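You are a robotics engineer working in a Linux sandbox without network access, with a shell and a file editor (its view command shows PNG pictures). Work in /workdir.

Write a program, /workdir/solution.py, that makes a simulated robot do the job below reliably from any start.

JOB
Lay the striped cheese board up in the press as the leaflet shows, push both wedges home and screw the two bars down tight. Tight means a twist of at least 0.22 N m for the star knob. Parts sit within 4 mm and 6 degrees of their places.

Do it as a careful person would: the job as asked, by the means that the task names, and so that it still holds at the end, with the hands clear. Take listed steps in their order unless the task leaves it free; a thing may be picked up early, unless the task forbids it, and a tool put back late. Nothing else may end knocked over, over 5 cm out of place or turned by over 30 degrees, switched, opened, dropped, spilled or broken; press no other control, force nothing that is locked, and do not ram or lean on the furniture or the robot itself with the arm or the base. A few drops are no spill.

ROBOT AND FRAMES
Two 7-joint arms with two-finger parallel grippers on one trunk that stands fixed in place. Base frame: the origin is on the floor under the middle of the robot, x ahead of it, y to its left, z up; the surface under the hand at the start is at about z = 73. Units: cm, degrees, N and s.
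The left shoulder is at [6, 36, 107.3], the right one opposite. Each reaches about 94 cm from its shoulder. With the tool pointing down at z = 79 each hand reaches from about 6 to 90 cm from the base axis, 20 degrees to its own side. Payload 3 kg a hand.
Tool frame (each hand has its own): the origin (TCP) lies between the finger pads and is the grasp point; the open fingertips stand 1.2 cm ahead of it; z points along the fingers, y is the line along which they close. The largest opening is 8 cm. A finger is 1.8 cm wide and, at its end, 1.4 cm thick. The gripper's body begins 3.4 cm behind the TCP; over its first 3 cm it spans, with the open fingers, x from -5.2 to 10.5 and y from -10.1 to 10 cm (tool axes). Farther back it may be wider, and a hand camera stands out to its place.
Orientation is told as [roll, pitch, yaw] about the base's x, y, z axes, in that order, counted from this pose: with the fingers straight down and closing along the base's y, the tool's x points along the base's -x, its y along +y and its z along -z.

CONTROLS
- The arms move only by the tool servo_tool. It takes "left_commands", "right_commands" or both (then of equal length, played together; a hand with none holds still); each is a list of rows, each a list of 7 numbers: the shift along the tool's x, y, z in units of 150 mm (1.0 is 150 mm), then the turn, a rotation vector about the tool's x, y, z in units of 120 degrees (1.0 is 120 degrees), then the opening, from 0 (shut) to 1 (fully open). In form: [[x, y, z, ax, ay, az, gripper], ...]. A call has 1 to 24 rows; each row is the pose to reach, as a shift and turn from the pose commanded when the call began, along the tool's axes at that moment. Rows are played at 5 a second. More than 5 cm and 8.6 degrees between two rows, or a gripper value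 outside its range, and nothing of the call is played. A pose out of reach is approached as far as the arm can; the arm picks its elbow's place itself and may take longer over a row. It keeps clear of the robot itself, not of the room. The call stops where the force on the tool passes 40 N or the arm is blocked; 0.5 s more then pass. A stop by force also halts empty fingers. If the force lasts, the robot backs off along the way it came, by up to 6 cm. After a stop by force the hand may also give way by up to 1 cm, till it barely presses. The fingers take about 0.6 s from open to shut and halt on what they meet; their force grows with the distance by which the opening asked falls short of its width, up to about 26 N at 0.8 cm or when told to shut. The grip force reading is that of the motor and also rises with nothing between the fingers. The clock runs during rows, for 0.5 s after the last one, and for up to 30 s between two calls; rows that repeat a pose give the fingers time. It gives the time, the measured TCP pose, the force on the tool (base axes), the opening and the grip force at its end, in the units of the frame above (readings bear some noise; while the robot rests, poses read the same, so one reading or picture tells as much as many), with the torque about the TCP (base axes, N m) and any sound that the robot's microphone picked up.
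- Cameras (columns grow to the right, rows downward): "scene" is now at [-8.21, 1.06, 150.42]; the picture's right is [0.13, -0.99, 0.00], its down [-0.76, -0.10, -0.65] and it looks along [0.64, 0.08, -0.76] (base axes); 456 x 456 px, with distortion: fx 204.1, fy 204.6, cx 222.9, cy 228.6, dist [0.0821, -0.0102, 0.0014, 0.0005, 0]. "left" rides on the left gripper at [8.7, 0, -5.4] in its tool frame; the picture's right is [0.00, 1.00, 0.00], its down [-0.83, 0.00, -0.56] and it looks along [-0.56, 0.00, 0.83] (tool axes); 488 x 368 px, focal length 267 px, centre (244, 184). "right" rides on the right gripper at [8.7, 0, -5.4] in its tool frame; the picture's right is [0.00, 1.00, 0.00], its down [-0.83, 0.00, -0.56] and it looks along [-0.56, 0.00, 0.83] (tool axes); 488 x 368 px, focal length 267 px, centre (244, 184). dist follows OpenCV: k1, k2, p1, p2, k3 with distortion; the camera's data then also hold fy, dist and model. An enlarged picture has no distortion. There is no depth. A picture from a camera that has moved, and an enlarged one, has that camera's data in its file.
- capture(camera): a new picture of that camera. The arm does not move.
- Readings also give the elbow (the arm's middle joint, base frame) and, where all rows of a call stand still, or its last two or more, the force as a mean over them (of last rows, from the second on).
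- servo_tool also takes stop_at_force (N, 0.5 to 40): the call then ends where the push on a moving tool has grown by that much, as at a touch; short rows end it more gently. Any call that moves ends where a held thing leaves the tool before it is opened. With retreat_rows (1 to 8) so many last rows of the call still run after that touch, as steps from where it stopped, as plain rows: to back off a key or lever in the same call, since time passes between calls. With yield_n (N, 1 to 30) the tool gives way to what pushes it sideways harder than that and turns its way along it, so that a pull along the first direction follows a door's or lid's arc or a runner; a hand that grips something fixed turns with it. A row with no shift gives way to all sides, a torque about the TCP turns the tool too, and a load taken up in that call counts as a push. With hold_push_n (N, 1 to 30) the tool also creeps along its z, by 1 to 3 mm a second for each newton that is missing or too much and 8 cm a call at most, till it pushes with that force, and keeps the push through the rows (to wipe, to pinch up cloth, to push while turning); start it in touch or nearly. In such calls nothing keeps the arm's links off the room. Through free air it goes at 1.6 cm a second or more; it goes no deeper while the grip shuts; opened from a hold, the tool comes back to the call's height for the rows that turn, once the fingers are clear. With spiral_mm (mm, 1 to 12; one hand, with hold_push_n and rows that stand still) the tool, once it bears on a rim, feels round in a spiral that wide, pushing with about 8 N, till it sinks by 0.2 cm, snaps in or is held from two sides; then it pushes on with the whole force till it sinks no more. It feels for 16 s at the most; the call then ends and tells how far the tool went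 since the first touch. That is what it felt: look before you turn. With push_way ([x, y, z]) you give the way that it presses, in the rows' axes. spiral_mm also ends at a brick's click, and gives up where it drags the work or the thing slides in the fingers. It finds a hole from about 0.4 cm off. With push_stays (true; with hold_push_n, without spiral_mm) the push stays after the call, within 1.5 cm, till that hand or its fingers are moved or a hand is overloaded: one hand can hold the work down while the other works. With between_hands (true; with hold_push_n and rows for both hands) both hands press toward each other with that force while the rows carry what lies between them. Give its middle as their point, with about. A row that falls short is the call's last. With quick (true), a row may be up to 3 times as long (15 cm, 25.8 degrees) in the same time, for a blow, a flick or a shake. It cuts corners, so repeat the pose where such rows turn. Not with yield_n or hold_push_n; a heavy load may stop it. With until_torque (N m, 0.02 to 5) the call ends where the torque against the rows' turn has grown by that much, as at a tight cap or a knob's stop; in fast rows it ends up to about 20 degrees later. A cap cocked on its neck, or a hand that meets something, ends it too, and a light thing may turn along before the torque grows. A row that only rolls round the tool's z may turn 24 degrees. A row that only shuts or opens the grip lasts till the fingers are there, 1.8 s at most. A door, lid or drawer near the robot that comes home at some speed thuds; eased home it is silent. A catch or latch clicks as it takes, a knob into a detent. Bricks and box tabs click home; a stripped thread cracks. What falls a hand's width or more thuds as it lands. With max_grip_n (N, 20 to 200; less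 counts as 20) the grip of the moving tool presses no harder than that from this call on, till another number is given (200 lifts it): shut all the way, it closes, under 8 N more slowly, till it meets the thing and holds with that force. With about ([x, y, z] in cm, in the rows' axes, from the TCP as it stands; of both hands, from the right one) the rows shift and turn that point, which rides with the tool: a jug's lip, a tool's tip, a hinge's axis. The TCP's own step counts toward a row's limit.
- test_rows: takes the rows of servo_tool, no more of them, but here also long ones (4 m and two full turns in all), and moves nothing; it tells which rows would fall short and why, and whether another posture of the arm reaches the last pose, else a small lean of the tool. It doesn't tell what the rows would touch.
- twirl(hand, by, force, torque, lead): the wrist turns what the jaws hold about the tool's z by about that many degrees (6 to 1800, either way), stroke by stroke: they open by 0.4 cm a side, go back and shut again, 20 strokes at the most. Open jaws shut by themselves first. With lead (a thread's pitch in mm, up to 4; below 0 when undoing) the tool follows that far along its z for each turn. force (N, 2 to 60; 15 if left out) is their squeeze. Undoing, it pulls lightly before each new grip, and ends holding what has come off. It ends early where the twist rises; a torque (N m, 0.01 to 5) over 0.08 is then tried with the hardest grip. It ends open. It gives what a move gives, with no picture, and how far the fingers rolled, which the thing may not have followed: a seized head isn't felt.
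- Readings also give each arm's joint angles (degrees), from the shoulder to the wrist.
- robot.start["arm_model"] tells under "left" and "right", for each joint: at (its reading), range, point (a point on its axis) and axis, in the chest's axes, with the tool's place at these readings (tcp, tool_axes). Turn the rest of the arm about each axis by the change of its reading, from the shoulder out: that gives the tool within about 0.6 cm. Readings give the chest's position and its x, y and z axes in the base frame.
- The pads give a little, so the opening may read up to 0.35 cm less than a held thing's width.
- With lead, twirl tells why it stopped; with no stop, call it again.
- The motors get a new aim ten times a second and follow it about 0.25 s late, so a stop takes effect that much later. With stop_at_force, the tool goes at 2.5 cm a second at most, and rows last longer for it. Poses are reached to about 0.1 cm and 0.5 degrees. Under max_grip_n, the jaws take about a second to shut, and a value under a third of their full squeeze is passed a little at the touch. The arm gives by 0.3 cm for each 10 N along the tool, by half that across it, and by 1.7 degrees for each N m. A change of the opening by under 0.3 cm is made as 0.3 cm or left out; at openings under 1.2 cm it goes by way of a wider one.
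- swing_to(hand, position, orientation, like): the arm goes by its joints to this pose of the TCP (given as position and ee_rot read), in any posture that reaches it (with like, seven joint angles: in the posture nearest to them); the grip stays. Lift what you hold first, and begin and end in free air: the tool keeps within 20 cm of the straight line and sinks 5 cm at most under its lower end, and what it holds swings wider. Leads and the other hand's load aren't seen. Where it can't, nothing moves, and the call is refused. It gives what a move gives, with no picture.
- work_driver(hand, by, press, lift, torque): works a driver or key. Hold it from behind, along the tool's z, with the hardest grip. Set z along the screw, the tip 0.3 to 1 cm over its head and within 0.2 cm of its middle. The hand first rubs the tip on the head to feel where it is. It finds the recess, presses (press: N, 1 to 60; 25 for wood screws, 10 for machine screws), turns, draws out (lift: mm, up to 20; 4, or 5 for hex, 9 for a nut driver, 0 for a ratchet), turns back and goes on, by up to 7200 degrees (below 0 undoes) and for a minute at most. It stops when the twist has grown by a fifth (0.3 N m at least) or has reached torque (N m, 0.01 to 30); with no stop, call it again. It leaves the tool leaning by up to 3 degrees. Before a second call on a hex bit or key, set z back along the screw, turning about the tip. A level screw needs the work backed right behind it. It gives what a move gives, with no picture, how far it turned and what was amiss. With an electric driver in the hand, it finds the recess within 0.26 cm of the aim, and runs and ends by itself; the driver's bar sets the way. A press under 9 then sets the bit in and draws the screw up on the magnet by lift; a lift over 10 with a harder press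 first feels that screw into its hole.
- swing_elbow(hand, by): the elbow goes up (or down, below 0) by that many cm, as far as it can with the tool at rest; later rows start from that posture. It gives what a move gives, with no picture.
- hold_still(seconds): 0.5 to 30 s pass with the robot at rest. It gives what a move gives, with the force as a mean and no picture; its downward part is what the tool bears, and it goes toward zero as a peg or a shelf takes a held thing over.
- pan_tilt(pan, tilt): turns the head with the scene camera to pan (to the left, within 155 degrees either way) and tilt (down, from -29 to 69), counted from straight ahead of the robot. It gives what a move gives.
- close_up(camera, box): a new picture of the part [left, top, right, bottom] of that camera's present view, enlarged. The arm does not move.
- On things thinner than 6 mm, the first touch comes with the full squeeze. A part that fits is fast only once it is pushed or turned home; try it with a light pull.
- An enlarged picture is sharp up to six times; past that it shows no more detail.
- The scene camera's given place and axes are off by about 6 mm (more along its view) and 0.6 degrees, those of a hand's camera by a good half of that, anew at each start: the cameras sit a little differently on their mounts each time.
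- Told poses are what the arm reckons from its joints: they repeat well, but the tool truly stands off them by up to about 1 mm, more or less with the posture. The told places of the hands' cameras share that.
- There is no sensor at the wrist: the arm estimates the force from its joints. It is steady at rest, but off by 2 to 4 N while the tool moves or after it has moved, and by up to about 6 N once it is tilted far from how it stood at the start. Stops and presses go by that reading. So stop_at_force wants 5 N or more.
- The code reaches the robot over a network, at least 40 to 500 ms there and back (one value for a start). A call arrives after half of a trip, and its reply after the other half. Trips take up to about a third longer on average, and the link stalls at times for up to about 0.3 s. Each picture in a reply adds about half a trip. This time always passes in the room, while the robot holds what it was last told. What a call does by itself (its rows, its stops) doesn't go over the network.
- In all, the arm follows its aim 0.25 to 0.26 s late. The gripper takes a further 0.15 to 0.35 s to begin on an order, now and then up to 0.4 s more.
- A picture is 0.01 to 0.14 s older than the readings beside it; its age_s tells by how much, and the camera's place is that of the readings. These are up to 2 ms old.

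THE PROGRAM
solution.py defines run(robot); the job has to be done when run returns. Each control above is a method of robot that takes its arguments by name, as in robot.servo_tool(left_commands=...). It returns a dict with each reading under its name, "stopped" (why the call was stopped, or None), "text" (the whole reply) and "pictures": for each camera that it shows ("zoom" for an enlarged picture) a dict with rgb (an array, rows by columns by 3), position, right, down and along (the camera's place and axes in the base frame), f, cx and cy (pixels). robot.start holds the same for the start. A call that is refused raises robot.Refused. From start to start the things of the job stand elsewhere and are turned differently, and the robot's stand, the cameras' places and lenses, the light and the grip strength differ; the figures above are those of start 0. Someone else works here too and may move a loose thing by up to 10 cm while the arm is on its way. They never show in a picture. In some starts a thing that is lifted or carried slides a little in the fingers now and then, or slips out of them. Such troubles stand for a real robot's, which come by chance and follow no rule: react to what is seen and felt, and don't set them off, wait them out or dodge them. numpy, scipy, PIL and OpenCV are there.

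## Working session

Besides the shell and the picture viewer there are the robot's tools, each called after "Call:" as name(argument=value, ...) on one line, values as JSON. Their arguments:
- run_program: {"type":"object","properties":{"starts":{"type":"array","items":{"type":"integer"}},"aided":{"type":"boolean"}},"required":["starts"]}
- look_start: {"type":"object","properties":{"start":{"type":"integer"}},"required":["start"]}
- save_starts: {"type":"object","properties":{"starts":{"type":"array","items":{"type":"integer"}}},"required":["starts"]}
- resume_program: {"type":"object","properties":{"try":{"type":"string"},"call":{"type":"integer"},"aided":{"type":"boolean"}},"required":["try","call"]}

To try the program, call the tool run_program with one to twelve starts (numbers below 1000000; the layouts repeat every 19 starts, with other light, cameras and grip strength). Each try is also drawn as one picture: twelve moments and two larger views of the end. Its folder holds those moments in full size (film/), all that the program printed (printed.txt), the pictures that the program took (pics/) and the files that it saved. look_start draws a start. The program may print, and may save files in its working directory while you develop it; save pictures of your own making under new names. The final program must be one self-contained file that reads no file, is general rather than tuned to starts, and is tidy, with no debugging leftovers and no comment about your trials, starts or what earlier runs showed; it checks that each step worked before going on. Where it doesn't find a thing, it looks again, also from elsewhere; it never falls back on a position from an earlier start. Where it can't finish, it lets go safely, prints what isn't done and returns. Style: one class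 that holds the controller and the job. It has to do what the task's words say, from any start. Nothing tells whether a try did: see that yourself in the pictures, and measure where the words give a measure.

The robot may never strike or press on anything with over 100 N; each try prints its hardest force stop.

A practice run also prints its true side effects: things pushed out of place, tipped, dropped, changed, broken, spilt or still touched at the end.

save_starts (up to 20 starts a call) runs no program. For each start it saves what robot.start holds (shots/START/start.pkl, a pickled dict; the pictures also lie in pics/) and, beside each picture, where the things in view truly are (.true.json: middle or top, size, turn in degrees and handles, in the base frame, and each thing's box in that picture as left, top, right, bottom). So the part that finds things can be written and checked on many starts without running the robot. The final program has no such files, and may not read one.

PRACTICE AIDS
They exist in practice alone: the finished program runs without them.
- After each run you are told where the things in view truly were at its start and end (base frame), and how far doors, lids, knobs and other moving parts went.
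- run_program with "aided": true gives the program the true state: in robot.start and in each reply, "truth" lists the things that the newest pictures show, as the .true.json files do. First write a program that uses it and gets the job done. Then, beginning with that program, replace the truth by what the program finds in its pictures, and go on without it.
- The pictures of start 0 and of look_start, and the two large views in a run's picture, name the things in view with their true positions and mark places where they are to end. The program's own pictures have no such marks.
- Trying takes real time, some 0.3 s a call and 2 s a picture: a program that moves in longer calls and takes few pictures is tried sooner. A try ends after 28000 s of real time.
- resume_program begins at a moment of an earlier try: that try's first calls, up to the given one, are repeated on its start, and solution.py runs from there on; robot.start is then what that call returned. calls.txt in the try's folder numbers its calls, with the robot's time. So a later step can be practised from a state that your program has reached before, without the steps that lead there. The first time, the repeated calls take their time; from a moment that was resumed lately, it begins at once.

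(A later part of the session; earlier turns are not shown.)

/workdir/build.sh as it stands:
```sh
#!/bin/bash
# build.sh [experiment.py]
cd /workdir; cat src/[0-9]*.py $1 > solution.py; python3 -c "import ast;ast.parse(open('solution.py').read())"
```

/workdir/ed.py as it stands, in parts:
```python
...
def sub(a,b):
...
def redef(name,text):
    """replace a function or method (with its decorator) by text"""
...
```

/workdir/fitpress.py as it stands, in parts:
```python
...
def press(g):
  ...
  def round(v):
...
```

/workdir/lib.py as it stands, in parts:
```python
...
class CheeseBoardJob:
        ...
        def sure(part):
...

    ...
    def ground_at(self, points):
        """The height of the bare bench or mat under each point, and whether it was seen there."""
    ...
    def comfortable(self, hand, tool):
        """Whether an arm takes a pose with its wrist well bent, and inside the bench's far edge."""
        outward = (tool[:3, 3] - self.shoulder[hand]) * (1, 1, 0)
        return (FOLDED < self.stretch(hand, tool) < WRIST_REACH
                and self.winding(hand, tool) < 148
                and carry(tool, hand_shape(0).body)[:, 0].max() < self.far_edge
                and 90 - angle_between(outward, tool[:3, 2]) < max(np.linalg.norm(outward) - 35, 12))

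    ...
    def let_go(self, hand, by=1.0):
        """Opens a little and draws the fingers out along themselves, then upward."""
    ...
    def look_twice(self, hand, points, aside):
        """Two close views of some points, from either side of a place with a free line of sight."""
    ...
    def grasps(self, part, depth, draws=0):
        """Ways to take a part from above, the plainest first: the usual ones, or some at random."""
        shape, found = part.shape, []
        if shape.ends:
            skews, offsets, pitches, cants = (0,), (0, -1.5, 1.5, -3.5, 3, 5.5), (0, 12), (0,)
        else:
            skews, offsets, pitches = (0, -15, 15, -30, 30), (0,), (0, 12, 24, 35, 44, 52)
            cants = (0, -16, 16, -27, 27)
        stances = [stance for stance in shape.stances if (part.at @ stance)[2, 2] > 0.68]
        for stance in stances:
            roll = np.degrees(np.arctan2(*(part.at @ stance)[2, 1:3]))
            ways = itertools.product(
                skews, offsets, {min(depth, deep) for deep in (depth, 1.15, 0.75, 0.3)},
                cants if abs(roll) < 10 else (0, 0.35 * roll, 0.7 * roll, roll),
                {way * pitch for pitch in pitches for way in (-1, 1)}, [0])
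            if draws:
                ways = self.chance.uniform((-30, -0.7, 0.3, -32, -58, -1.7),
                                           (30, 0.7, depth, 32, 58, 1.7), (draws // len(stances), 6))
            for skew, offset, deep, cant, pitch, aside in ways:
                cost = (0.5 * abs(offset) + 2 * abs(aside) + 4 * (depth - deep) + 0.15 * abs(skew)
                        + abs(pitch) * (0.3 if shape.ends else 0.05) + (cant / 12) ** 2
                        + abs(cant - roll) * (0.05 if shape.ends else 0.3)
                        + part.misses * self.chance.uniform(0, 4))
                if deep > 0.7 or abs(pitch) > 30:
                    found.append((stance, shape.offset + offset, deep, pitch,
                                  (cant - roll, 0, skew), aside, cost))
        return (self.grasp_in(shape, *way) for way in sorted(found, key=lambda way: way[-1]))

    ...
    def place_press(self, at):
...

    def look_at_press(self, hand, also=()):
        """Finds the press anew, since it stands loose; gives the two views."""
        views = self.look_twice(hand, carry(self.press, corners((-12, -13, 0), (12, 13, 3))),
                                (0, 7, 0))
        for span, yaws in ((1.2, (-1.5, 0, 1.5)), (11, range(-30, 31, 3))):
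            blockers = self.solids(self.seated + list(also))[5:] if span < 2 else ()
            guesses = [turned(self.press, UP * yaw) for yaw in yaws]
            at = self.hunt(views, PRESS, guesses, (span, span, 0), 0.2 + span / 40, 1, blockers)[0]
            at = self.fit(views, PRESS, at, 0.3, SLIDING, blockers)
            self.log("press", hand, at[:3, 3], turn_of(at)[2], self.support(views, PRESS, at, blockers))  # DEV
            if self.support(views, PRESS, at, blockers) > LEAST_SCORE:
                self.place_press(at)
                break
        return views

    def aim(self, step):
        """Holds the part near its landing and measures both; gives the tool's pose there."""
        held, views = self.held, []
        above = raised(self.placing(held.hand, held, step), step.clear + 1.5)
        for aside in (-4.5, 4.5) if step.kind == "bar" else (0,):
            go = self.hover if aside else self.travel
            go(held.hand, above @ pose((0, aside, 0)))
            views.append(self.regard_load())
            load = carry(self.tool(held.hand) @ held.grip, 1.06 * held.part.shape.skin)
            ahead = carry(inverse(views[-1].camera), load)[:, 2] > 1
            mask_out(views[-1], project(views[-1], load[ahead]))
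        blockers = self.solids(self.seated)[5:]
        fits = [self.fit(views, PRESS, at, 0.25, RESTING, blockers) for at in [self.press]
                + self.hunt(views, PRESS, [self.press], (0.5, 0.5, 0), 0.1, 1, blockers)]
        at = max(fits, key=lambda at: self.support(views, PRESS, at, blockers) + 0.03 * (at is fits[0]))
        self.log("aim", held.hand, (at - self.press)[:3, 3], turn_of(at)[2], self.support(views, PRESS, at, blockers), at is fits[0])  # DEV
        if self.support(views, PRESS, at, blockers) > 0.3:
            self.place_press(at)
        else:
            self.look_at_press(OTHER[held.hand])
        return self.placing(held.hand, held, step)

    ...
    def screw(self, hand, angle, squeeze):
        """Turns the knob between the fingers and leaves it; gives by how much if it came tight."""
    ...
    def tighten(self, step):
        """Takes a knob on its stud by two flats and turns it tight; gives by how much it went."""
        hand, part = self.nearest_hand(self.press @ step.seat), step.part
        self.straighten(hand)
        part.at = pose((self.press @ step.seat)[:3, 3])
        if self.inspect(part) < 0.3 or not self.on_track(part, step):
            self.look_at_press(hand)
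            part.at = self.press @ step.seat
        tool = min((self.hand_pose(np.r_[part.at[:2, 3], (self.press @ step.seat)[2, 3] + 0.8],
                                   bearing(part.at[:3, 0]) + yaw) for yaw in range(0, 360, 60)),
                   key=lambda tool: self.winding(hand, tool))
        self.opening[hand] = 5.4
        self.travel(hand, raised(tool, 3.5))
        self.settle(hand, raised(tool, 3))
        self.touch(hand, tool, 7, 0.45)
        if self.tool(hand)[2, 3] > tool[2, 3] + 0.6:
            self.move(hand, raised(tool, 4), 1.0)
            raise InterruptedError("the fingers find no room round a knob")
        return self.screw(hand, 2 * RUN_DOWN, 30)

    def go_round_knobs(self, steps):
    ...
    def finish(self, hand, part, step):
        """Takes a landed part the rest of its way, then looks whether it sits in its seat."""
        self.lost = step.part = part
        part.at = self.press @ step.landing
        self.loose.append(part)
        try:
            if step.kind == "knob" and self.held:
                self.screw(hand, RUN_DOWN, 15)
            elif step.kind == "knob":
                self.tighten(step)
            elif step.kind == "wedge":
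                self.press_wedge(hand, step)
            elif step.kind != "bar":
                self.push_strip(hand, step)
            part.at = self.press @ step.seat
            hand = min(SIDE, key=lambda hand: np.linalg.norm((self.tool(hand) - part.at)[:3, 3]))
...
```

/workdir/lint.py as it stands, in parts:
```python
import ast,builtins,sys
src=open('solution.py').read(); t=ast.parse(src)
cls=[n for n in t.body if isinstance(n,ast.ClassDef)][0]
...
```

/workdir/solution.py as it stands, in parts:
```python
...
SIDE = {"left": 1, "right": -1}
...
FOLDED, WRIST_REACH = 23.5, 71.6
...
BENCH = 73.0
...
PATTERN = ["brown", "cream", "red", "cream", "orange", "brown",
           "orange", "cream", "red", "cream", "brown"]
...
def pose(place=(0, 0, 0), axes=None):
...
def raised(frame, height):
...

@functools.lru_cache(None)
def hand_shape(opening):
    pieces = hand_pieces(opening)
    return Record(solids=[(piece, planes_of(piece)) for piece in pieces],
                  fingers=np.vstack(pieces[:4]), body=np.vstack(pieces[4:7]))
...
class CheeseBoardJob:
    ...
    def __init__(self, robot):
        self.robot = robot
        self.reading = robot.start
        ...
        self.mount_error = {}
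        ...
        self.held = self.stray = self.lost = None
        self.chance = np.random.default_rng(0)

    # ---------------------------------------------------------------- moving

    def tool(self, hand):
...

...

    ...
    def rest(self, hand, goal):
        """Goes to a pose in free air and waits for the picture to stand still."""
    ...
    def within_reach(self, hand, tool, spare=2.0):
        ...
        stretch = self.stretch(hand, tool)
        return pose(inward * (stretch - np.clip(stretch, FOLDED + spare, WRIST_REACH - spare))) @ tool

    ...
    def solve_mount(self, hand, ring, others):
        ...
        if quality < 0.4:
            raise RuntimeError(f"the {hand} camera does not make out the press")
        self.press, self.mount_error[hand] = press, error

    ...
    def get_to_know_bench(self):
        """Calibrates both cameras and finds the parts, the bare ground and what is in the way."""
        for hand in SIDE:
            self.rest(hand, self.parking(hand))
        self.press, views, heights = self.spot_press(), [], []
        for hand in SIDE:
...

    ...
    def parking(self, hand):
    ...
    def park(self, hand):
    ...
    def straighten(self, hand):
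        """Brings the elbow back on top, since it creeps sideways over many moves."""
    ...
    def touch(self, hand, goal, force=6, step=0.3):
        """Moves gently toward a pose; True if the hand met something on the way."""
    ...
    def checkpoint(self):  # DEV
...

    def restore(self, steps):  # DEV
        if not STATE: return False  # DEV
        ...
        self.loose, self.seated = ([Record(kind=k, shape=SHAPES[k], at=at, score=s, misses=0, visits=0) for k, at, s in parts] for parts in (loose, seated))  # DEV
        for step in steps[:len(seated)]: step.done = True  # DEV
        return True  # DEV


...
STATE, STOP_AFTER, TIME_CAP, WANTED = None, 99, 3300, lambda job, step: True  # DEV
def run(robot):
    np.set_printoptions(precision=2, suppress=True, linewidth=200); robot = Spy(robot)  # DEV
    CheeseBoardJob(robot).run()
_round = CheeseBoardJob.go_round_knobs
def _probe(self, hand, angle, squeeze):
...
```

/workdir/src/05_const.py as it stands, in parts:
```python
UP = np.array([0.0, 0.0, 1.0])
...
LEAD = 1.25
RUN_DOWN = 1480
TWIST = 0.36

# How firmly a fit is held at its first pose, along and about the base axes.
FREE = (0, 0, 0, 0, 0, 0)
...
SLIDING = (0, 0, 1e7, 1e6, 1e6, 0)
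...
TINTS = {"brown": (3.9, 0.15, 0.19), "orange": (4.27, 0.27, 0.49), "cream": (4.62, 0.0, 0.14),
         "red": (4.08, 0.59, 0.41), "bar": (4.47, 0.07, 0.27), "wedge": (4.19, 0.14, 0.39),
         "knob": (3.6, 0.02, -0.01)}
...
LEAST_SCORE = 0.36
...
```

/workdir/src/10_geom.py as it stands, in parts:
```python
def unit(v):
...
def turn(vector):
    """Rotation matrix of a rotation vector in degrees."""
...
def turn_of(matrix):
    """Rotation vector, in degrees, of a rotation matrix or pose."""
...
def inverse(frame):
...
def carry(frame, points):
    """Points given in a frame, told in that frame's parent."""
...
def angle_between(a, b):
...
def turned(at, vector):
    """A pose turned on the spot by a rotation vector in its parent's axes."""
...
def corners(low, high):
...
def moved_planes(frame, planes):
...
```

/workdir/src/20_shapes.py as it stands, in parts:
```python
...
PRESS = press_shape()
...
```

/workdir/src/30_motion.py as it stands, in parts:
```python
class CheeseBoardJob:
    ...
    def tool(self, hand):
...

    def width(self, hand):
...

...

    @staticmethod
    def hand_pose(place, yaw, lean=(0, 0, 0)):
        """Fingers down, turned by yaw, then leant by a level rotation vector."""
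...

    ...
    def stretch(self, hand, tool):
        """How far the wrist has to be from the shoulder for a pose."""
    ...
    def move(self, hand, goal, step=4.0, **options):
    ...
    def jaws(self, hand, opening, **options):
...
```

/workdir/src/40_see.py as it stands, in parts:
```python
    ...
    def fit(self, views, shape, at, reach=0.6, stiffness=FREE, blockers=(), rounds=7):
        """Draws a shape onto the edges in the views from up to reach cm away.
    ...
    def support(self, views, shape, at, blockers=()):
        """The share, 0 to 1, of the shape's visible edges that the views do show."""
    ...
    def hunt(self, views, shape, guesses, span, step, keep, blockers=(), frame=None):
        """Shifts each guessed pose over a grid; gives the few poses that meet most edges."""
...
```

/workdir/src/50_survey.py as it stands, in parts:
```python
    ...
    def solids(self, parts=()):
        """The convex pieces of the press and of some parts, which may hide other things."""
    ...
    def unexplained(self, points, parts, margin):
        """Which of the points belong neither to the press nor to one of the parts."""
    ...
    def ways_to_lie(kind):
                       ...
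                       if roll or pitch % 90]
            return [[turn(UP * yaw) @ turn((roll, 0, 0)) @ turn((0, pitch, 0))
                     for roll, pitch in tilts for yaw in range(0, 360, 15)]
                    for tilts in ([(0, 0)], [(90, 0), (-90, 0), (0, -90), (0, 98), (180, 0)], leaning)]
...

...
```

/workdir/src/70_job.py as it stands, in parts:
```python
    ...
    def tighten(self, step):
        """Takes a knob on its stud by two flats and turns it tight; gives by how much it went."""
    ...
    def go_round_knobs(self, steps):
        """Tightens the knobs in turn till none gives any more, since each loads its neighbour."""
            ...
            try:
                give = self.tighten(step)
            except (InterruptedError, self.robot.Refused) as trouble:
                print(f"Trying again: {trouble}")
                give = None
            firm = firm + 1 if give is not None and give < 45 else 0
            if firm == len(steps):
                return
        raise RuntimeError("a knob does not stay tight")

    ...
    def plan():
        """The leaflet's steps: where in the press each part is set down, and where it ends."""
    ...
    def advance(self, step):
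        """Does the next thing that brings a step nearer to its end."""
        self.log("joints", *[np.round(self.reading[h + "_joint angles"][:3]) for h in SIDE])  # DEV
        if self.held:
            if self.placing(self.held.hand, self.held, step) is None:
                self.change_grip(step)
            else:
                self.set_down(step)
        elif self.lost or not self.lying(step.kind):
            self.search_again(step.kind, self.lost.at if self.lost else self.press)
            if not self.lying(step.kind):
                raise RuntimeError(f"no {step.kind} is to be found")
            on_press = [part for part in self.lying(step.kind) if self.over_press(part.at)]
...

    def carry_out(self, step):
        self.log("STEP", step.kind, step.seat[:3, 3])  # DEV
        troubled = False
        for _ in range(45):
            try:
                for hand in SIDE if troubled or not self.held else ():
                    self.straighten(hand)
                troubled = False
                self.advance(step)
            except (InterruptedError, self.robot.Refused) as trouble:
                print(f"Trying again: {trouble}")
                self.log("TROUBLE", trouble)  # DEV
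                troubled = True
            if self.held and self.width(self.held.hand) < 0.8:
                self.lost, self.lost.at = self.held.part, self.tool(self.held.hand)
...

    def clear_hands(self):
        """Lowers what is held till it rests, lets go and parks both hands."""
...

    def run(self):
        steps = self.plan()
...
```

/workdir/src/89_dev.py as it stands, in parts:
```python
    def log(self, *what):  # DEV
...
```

```bash
cd /workdir && cat > p.py <<'EOF'
from ed import *
sub("TWIST = 0.36\n","TWIST = 0.3\nTIGHT = 0.25\n")
sub('''    @staticmethod
    def hand_pose(''','''    def twist(self, hand):
        return self.reading[hand + "_ft_torque"][2]

    @staticmethod
    def hand_pose(''')
redef('screw','''
    def twirl(self, hand, angle, squeeze):
        """Turns the knob between the fingers unless its twist rises; gives how far they rolled."""
        self.held = None
        self.reading = self.robot.twirl(hand=hand, by=angle, force=squeeze, torque=TWIST, lead=LEAD)
        self.log("twirl", self.reading["fingers rolled"], carry(inverse(self.press), self.tool(hand)[:3, 3]), self.reading[hand + "_joint angles"][2], self.reading["stopped"])  # DEV
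        return self.reading["fingers rolled"]

    def run_down(self, hand):
        """Spins the held knob most of the way down its stud and leaves it."""
        for _ in range(2):
            self.twirl(hand, RUN_DOWN / 2, 15)
        self.let_go(hand)

    def wring(self, hand):
        """Turns a knob on with the hardest grip till the fingers slip; True if it felt tight."""
        idle, twists = self.twist(hand), []
        self.jaws(hand, 0, max_grip_n=200)
        while len(twists) < 8 and self.width(hand) > 3:
            self.move(hand, turned(self.tool(hand), -9 * UP))
            twists.append(self.twist(hand) - idle)
            if len(twists) >= 3 and np.mean(twists[-3:]) > TIGHT:
                self.log("wrung", idle, np.array(twists))  # DEV
                return True
        self.log("not wrung", idle, np.array(twists))  # DEV
        return False

    def turn_tight(self, hand):
        """Turns the knob between the fingers tight; gives how far it went, or None if it failed."""
        rolled = 0
        for _ in range(6):
            rolled += self.twirl(hand, 360, 30)
            if self.wring(hand):
                return rolled
            if self.width(hand) < 3:
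                break
        return None
''')
sub('''        return self.screw(hand, 2 * RUN_DOWN, 30)
''','''        give = self.turn_tight(hand)
        self.let_go(hand)
        return give
''')
sub("self.screw(hand, RUN_DOWN, 15)","self.run_down(hand)")
redef('look_at_press','''
    def look_at_press(self, hand, also=()):
        """Finds the press anew, since it stands loose; gives the two views."""
        def refined(guess):
            blockers = [moved_planes(guess @ inverse(self.press), planes)
                        for planes in self.solids(self.seated + list(also))[5:]]
            guesses = [turned(guess, UP * yaw) for yaw in (-1.5, 0, 1.5)]
            at = self.hunt(views, PRESS, guesses, (1.2, 1.2, 0), 0.23, 1, blockers)[0]
            at = self.fit(views, PRESS, at, 0.3, SLIDING, blockers)
            self.log("press", hand, at[:3, 3], turn_of(at)[2], self.support(views, PRESS, at, blockers))  # DEV
            return Record(at=at, score=self.support(views, PRESS, at, blockers))

        views = self.look_twice(hand, carry(self.press, corners((-12, -13, 0), (12, 13, 3))),
                                (0, 7, 0))
        finds = [refined(self.press)]
        if finds[0].score < 0.45:
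            far = [turned(self.press, UP * yaw) for yaw in range(-30, 31, 3)]
            finds += map(refined, self.hunt(views, PRESS, far, (11, 11, 0), 0.47, 3))
        best = max(finds, key=lambda find: find.score)
        if best.score > LEAST_SCORE:
            self.place_press(best.at)
        return views
''')
EOF
python3 p.py; grep -h " press " runs/024_*/log.txt | awk '{print $NF}' | sort -n | uniq -c | tr '\n' ' '; for r in runs/024_*; do grep -c TROUBLE $r/log.txt; done; grep -h TROUBLE runs/024_*/log.txt | cut -d' ' -f2- | cut -c1-70 | sort | uniq -c
```

```text
      1 0.58       1 0.59       1 0.62       3 0.63       2 0.64       7 0.65       6 0.66      10 0.67      10 0.68      10 0.69       4 0.7      10 0.71      10 0.72      15 0.73      12 0.74      11 0.75      18 0.76       5 0.77       4 0.78       4 0.79       4 0.8       3 0.81 0
6
1
0
1
6
4
3
      1 TROUBLE stopped in row 3 (left hand): the held thing left the tool; th
      1 TROUBLE stopped in row 5 (left hand): the held thing left the tool; th
      1 TROUBLE stopped in row 6 (left hand): the held thing left the tool; th
      1 TROUBLE stopped in row 7 (right hand): the held thing left the tool; t
      1 TROUBLE stopped in row 8 (left hand): the held thing left the tool; th
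      1 TROUBLE the cream is not where it was
      5 TROUBLE the knob is not where it was
      1 TROUBLE the knob slipped out
      1 TROUBLE the red is not where it was
      2 TROUBLE the wedge is not where it was
      5 TROUBLE the wedge is stuck
      1 TROUBLE the wedge slipped out
```

```bash
cd /workdir && cat > p.py <<'EOF'
from ed import *
s=open('src/70_job.py').read()
a=s.index('    def run(self):')
s=s[:a]+'''    def get_ready(self):
        if self.restore(): return  # DEV
        for _ in range(3):
            with self.patience():
                return self.get_to_know_bench()
        raise RuntimeError("the cameras do not make out the press")

    def run(self):
        steps = self.plan()
        self.steps = steps  # DEV
        try:
            self.get_ready()
            self.checkpoint()  # DEV
            for step in steps:
                if step.done or not WANTED(self, step): continue  # DEV
                if len(self.seated) >= STOP_AFTER: raise RuntimeError("enough")  # DEV
                self.carry_out(step)
            self.go_round_knobs(steps[-4:])
        except Exception as trouble:
            import traceback; self.log(traceback.format_exc())  # DEV
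            left = [NAMES.get(step.kind, step.kind) for step in steps if not step.done]
            print(f"Stopped: {trouble}. Not done: {', '.join(left + ['tightening'])}.")
        self.clear_hands()
'''
s=s.replace('NAMES.get(step.kind, step.kind) for step','step.kind + " strip" * (step.kind in PATTERN)\n                    for step')
open('src/70_job.py','w').write(s)
sub('def restore(self, steps):','def restore(self):')
sub('for step in steps[:len(seated)]: step.done = True','for step, part in zip(self.steps, self.seated): step.done, step.part = True, part')
sub('''    # ---------------------------------------------------------------- moving
''','''    @contextlib.contextmanager
    def patience(self):
        """Ends an attempt that meets a setback, so that another one can follow."""
        self.troubled = False
        try:
            yield
        except (InterruptedError, self.robot.Refused) as trouble:
            print(f"Trying again: {trouble}")
            self.log("TROUBLE", trouble)  # DEV
            self.troubled = True

    # ---------------------------------------------------------------- moving
''')
sub('''        self.chance = np.random''','''        self.troubled = False
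        self.chance = np.random''')
sub('''        troubled = False
        for _ in range(45):
            try:
                for hand in SIDE if troubled or not self.held else ():
                    self.straighten(hand)
                troubled = False
                self.advance(step)
            except (InterruptedError, self.robot.Refused) as trouble:
                print(f"Trying again: {trouble}")
                self.log("TROUBLE", trouble)  # DEV
                troubled = True
''','''        for _ in range(45):
            pause = self.troubled or not self.held
            with self.patience():
                for hand in SIDE if pause else ():
                    self.straighten(hand)
                self.advance(step)
''')
sub('''            try:
                give = self.tighten(step)
            except (InterruptedError, self.robot.Refused) as trouble:
                print(f"Trying again: {trouble}")
                give = None
''','''            give = None
            with self.patience():
                give = self.tighten(step)
''')
sub('''raise RuntimeError(f"the {hand} camera does not make out the press")''','''raise InterruptedError(f"the {hand} camera does not make out the press")''')
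sub('''        for hand in SIDE:
            self.rest(hand, self.parking(hand))
        self.press, views''','''        self.mount_error, self.balance = {}, {}
        for hand in SIDE:
            self.rest(hand, self.parking(hand))
        self.press, views''')
sub('''        if self.held:
            hand = self.held.hand
            self.touch(hand, raised(self.tool(hand), BENCH - self.tool(hand)[2, 3]), 6, 0.5)
            self.let_go(hand)
        for hand in SIDE if self.clutter is not None else ():
            with contextlib.suppress(InterruptedError):
                self.park(hand)
''','''        if self.held:
            hand = self.held.hand
            with contextlib.suppress(self.robot.Refused):
                self.touch(hand, raised(self.tool(hand), BENCH - self.tool(hand)[2, 3]), 6, 0.5)
                self.let_go(hand)
        for hand in SIDE if self.clutter is not None else ():
            with contextlib.suppress(InterruptedError, self.robot.Refused):
                self.park(hand)
''')
# long lines
sub('''        return pose(inward * (stretch - np.clip(stretch, FOLDED + spare, WRIST_REACH - spare))) @ tool''','''        excess = stretch - np.clip(stretch, FOLDED + spare, WRIST_REACH - spare)
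        return pose(inward * excess) @ tool''')
EOF
python3 p.py
cat > final.sh <<'EOF'
#!/bin/bash
cd /workdir; cat src/[0-9]*.py | grep -v "# DEV$" | python3 -c "
import sys,re
s=sys.stdin.read()
s=re.sub(r'\n+def run\(robot\)','\n\n\ndef run(robot)',s)
s=re.sub(r'\n+(def |class |@func)',r'\n\n\n\1',s).replace('lru_cache(None)\n\n\n','lru_cache(None)\n')
open('solution.py','w').write(s)"; python3 lint.py
EOF
chmod +x final.sh; grep -n "# DEV$" src/*.py | grep -v "^src/89" | grep -v ':\s*self.log(' | cut -c1-170; ./final.sh; awk 'length>100{print NR": "$0}' solution.py
```

```text
src/50_survey.py:39:            self.last_tint = np.median(tint, 0) + TINTS[kind]  # DEV
src/70_job.py:158:        start = self.tool(hand); self.log("eased", self.force(hand))  # DEV
src/70_job.py:323:                self.checkpoint()  # DEV
src/70_job.py:325:            if self.reading["t"] > TIME_CAP: break  # DEV
src/70_job.py:340:        if self.restore(): return  # DEV
src/70_job.py:348:        self.steps = steps  # DEV
src/70_job.py:351:            self.checkpoint()  # DEV
src/70_job.py:353:                if step.done or not WANTED(self, step): continue  # DEV
src/70_job.py:354:                if len(self.seated) >= STOP_AFTER: raise RuntimeError("enough")  # DEV
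src/70_job.py:358:            import traceback; self.log(traceback.format_exc())  # DEV
src/90_run.py:3:class Spy:  # DEV
src/90_run.py:4:    def __init__(self, robot): self.robot, self.calls, self.last_truth, self.start, self.Refused = robot, 0, None, robot.start, robot.Refused  # DEV
src/90_run.py:5:    def __getattr__(self, name):  # DEV
src/90_run.py:6:        def call(**options):  # DEV
src/90_run.py:7:            reply = getattr(self.robot, name)(**options); self.calls += 1  # DEV
src/90_run.py:8:            if name in ("capture", "close_up"): self.last_truth = reply.get("truth")  # DEV
src/90_run.py:9:            odd = {k: str(v)[:110] for k, v in reply.items() if k not in self.start and not any(w in k for w in ("truth", "rolled", "strokes", "mean", "al
src/90_run.py:10:            if odd or "limit" in str(reply.get("stopped")): print("   call", self.calls, odd, reply.get("stopped"), file=open("log.txt", "a"))  # DEV
src/90_run.py:11:            return reply  # DEV
src/90_run.py:12:        return call  # DEV
src/90_run.py:13:STATE, STOP_AFTER, TIME_CAP, WANTED = None, 99, 3300, lambda job, step: True  # DEV
src/90_run.py:15:    np.set_printoptions(precision=2, suppress=True, linewidth=200); robot = Spy(robot)  # DEV
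ARGS 1941 patience
ARGS 2026 patience
ARGS 2050 patience
unused ['__init__']
long [645, 812, 907, 1018, 1062, 1122, 1246, 1267, 1410, 1784]
645:         return cv2.GaussianBlur(grain, (0, 0), blur) - cv2.blur(grain, (2 * round(5 * blur) + 1,) * 2)
812:         return np.where((peak > 1.1) & (rival < 0.7 * peak) & (best > 0), np.float32(levels)[best], np.nan)
907:             a, b = (unit((cv2.blur(p, (2, 2)) - cv2.blur(p, (8, 8)))[seen].ravel()) for p in patches)
1018:                     for tilts in ([(0, 0)], [(90, 0), (-90, 0), (0, -90), (0, 98), (180, 0)], leaning)]
1062:         points = surfaces[(surfaces[:, 2] > np.minimum(self.ground_at(surfaces)[0], BENCH + 1) + 0.7)
1122:         """Adds sure finds of missing parts to the loose ones; gives the finds that are less sure."""
1246:         low = np.vstack([carry(tool, shape.body) - 0.3 * UP, carry(tool, shape.fingers) + 0.15 * UP])
1267:                 and 90 - angle_between(outward, tool[:3, 2]) < max(np.linalg.norm(outward) - 35, 12))
1410:                                            (30, 0.7, depth, 32, 58, 1.7), (draws // len(stances), 6))
1784:         at = max(fits, key=lambda at: self.support(views, PRESS, at, blockers) + 0.03 * (at is fits[0]))
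```

```bash
cd /workdir && cat > p.py <<'EOF'
from ed import *
sub('''        return cv2.GaussianBlur(grain, (0, 0), blur) - cv2.blur(grain, (2 * round(5 * blur) + 1,) * 2)''',
'''        wide = 2 * round(5 * blur) + 1
        return cv2.GaussianBlur(grain, (0, 0), blur) - cv2.blur(grain, (wide, wide))''')
sub('''        return np.where((peak > 1.1) & (rival < 0.7 * peak) & (best > 0), np.float32(levels)[best], np.nan)''',
'''        clear = (peak > 1.1) & (rival < 0.7 * peak) & (best > 0)
        return np.where(clear, np.float32(levels)[best], np.nan)''')
sub('''            a, b = (unit((cv2.blur(p, (2, 2)) - cv2.blur(p, (8, 8)))[seen].ravel()) for p in patches)''',
'''            a, b = (unit((cv2.blur(patch, (2, 2)) - cv2.blur(patch, (8, 8)))[seen].ravel())
                    for patch in patches)''')
sub('''            return [[turn(UP * yaw) @ turn((roll, 0, 0)) @ turn((0, pitch, 0))
''','''            toppled = [(90, 0), (-90, 0), (0, -90), (0, 98), (180, 0)]
            return [[turn(UP * yaw) @ turn((roll, 0, 0)) @ turn((0, pitch, 0))
''')
sub('''[(90, 0), (-90, 0), (0, -90), (0, 98), (180, 0)], leaning)]''','''toppled, leaning)]''')
sub('''        points = surfaces[(surfaces[:, 2] > np.minimum(self.ground_at(surfaces)[0], BENCH + 1) + 0.7)
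                          & (surfaces[:, 2] < self.press[2, 3] + 9) & (reach < 94)
                          & self.unexplained(surfaces, known, 0.8)]''','''        ground = np.minimum(self.ground_at(surfaces)[0], BENCH + 1)
        points = surfaces[(surfaces[:, 2] > ground + 0.7) & (surfaces[:, 2] < self.press[2, 3] + 9)
                          & (reach < 94) & self.unexplained(surfaces, known, 0.8)]''')
sub('gives the finds that are less sure.','gives those that are less sure.')
sub('''        low = np.vstack([carry(tool, shape.body) - 0.3 * UP, carry(tool, shape.fingers) + 0.15 * UP])''',
'''        low = np.vstack([carry(tool, shape.body) - 0.3 * UP,
                         carry(tool, shape.fingers) + 0.15 * UP])''')
sub('''        return (FOLDED < self.stretch(hand, tool) < WRIST_REACH
''','''        lean = 90 - angle_between(outward, tool[:3, 2])
        return (FOLDED < self.stretch(hand, tool) < WRIST_REACH
''')
sub('and 90 - angle_between(outward, tool[:3, 2]) < max','and lean < max')
sub('''                ways = self.chance.uniform((-30, -0.7, 0.3, -32, -58, -1.7),
                                           (30, 0.7, depth, 32, 58, 1.7), (draws // len(stances), 6))''',
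'''                least, most = (-30, -0.7, 0.3, -32, -58, -1.7), (30, 0.7, depth, 32, 58, 1.7)
                ways = self.chance.uniform(least, most, (draws // len(stances), 6))''')
sub('''        at = max(fits, key=lambda at: self.support(views, PRESS, at, blockers) + 0.03 * (at is fits[0]))
''','''        scores = [self.support(views, PRESS, at, blockers) for at in fits]
        at = fits[1] if scores[1] > scores[0] + 0.03 else fits[0]
''')
sub('''        if self.support(views, PRESS, at, blockers) > 0.3:
            self.place_press(at)''','''        if max(scores) > 0.3:
            self.place_press(at)''')
sub('''            self.last_tint = np.median(tint, 0) + TINTS[kind]  # DEV
''','')
EOF
python3 p.py; ./final.sh; ls shots | tr '\n' ' '; ls shots/3/pics
```

```text
ARGS 1948 patience
ARGS 2033 patience
ARGS 2057 patience
unused ['__init__']
long []
0 1 10 1009 11 12 13 14 15 16 17 18 19 2 21 3 32 4 5 6 7 8 9 000_left.json
000_left.png
000_left.true.json
000_right.json
000_right.png
000_right.true.json
000_scene.json
000_scene.png
000_scene.true.json
```

```bash
cd /workdir && python3 - <<'EOF'
from PIL import Image
ims=[Image.open(f'shots/{k}/pics/000_scene.png').crop((170,95,300,215)).resize((390,360),Image.LANCZOS) for k in (0,2,5,6,9,11,13,16,17,18,21,1009)]
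m=Image.new('RGB',(390*4,360*3))
for i,im in enumerate(ims): m.paste(im,(390*(i%4),360*(i//4)))
m.save('m.png')
EOF
```

```text
(no output)
```

View /workdir/m.png

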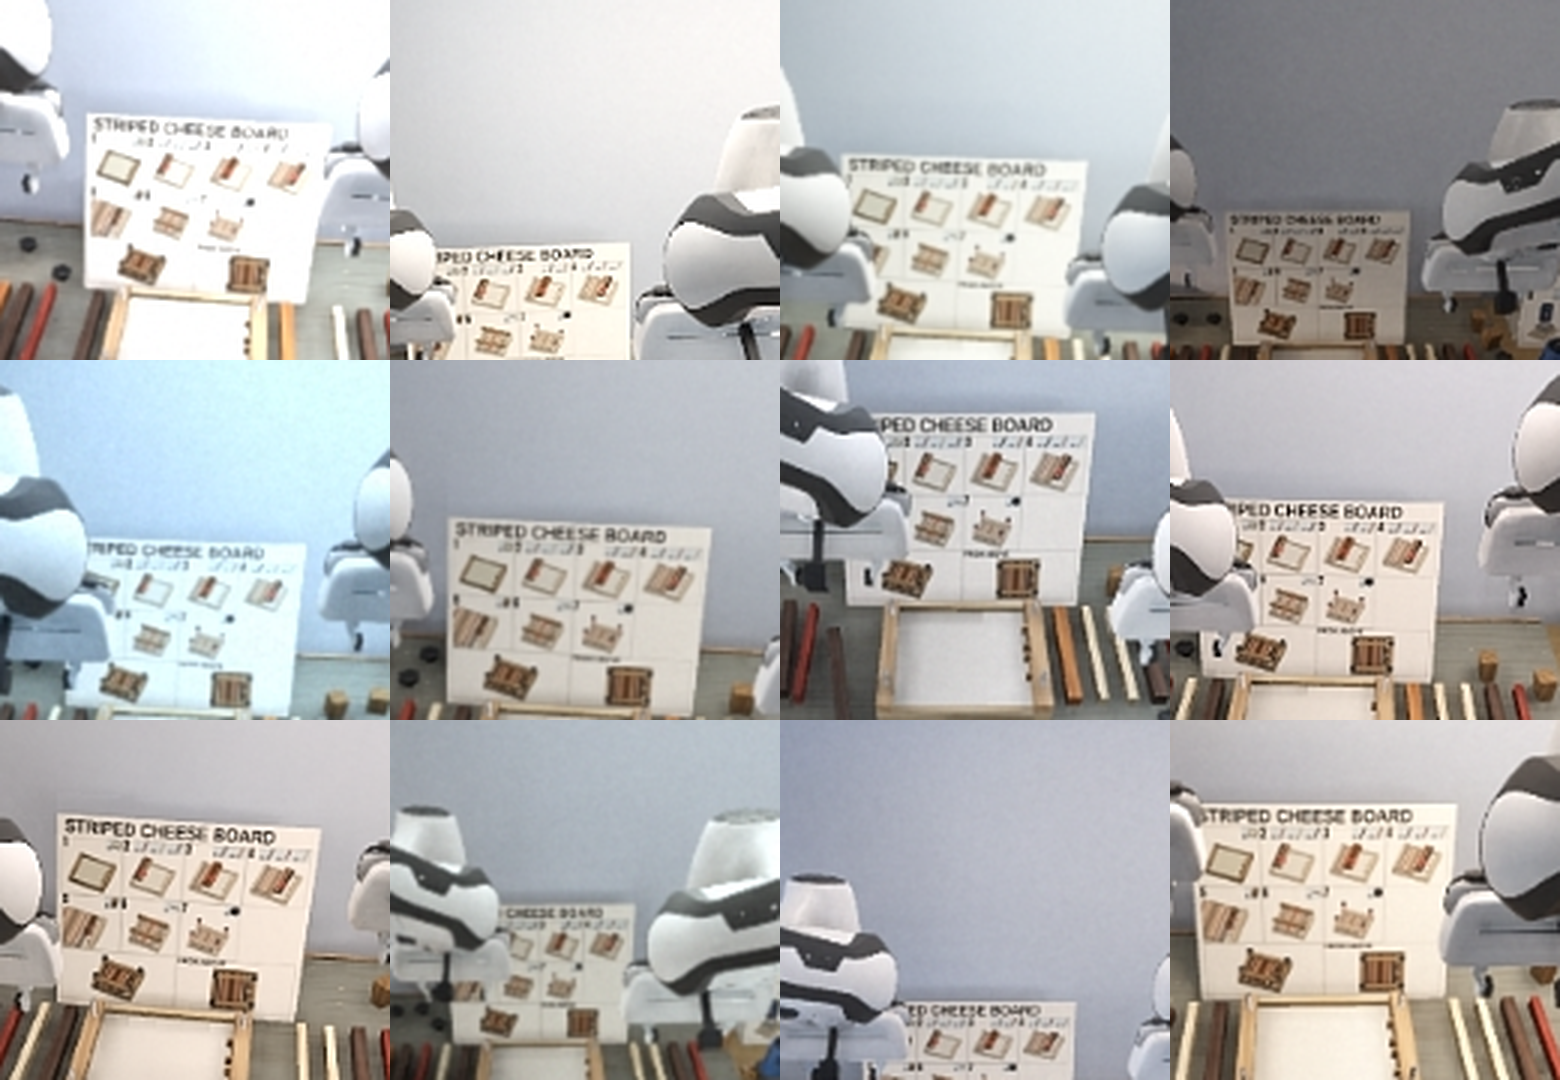

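```bash
cd /workdir && echo "TIME_CAP=3800" > x.py && ./build.sh x.py
```

```text
(no output)
```

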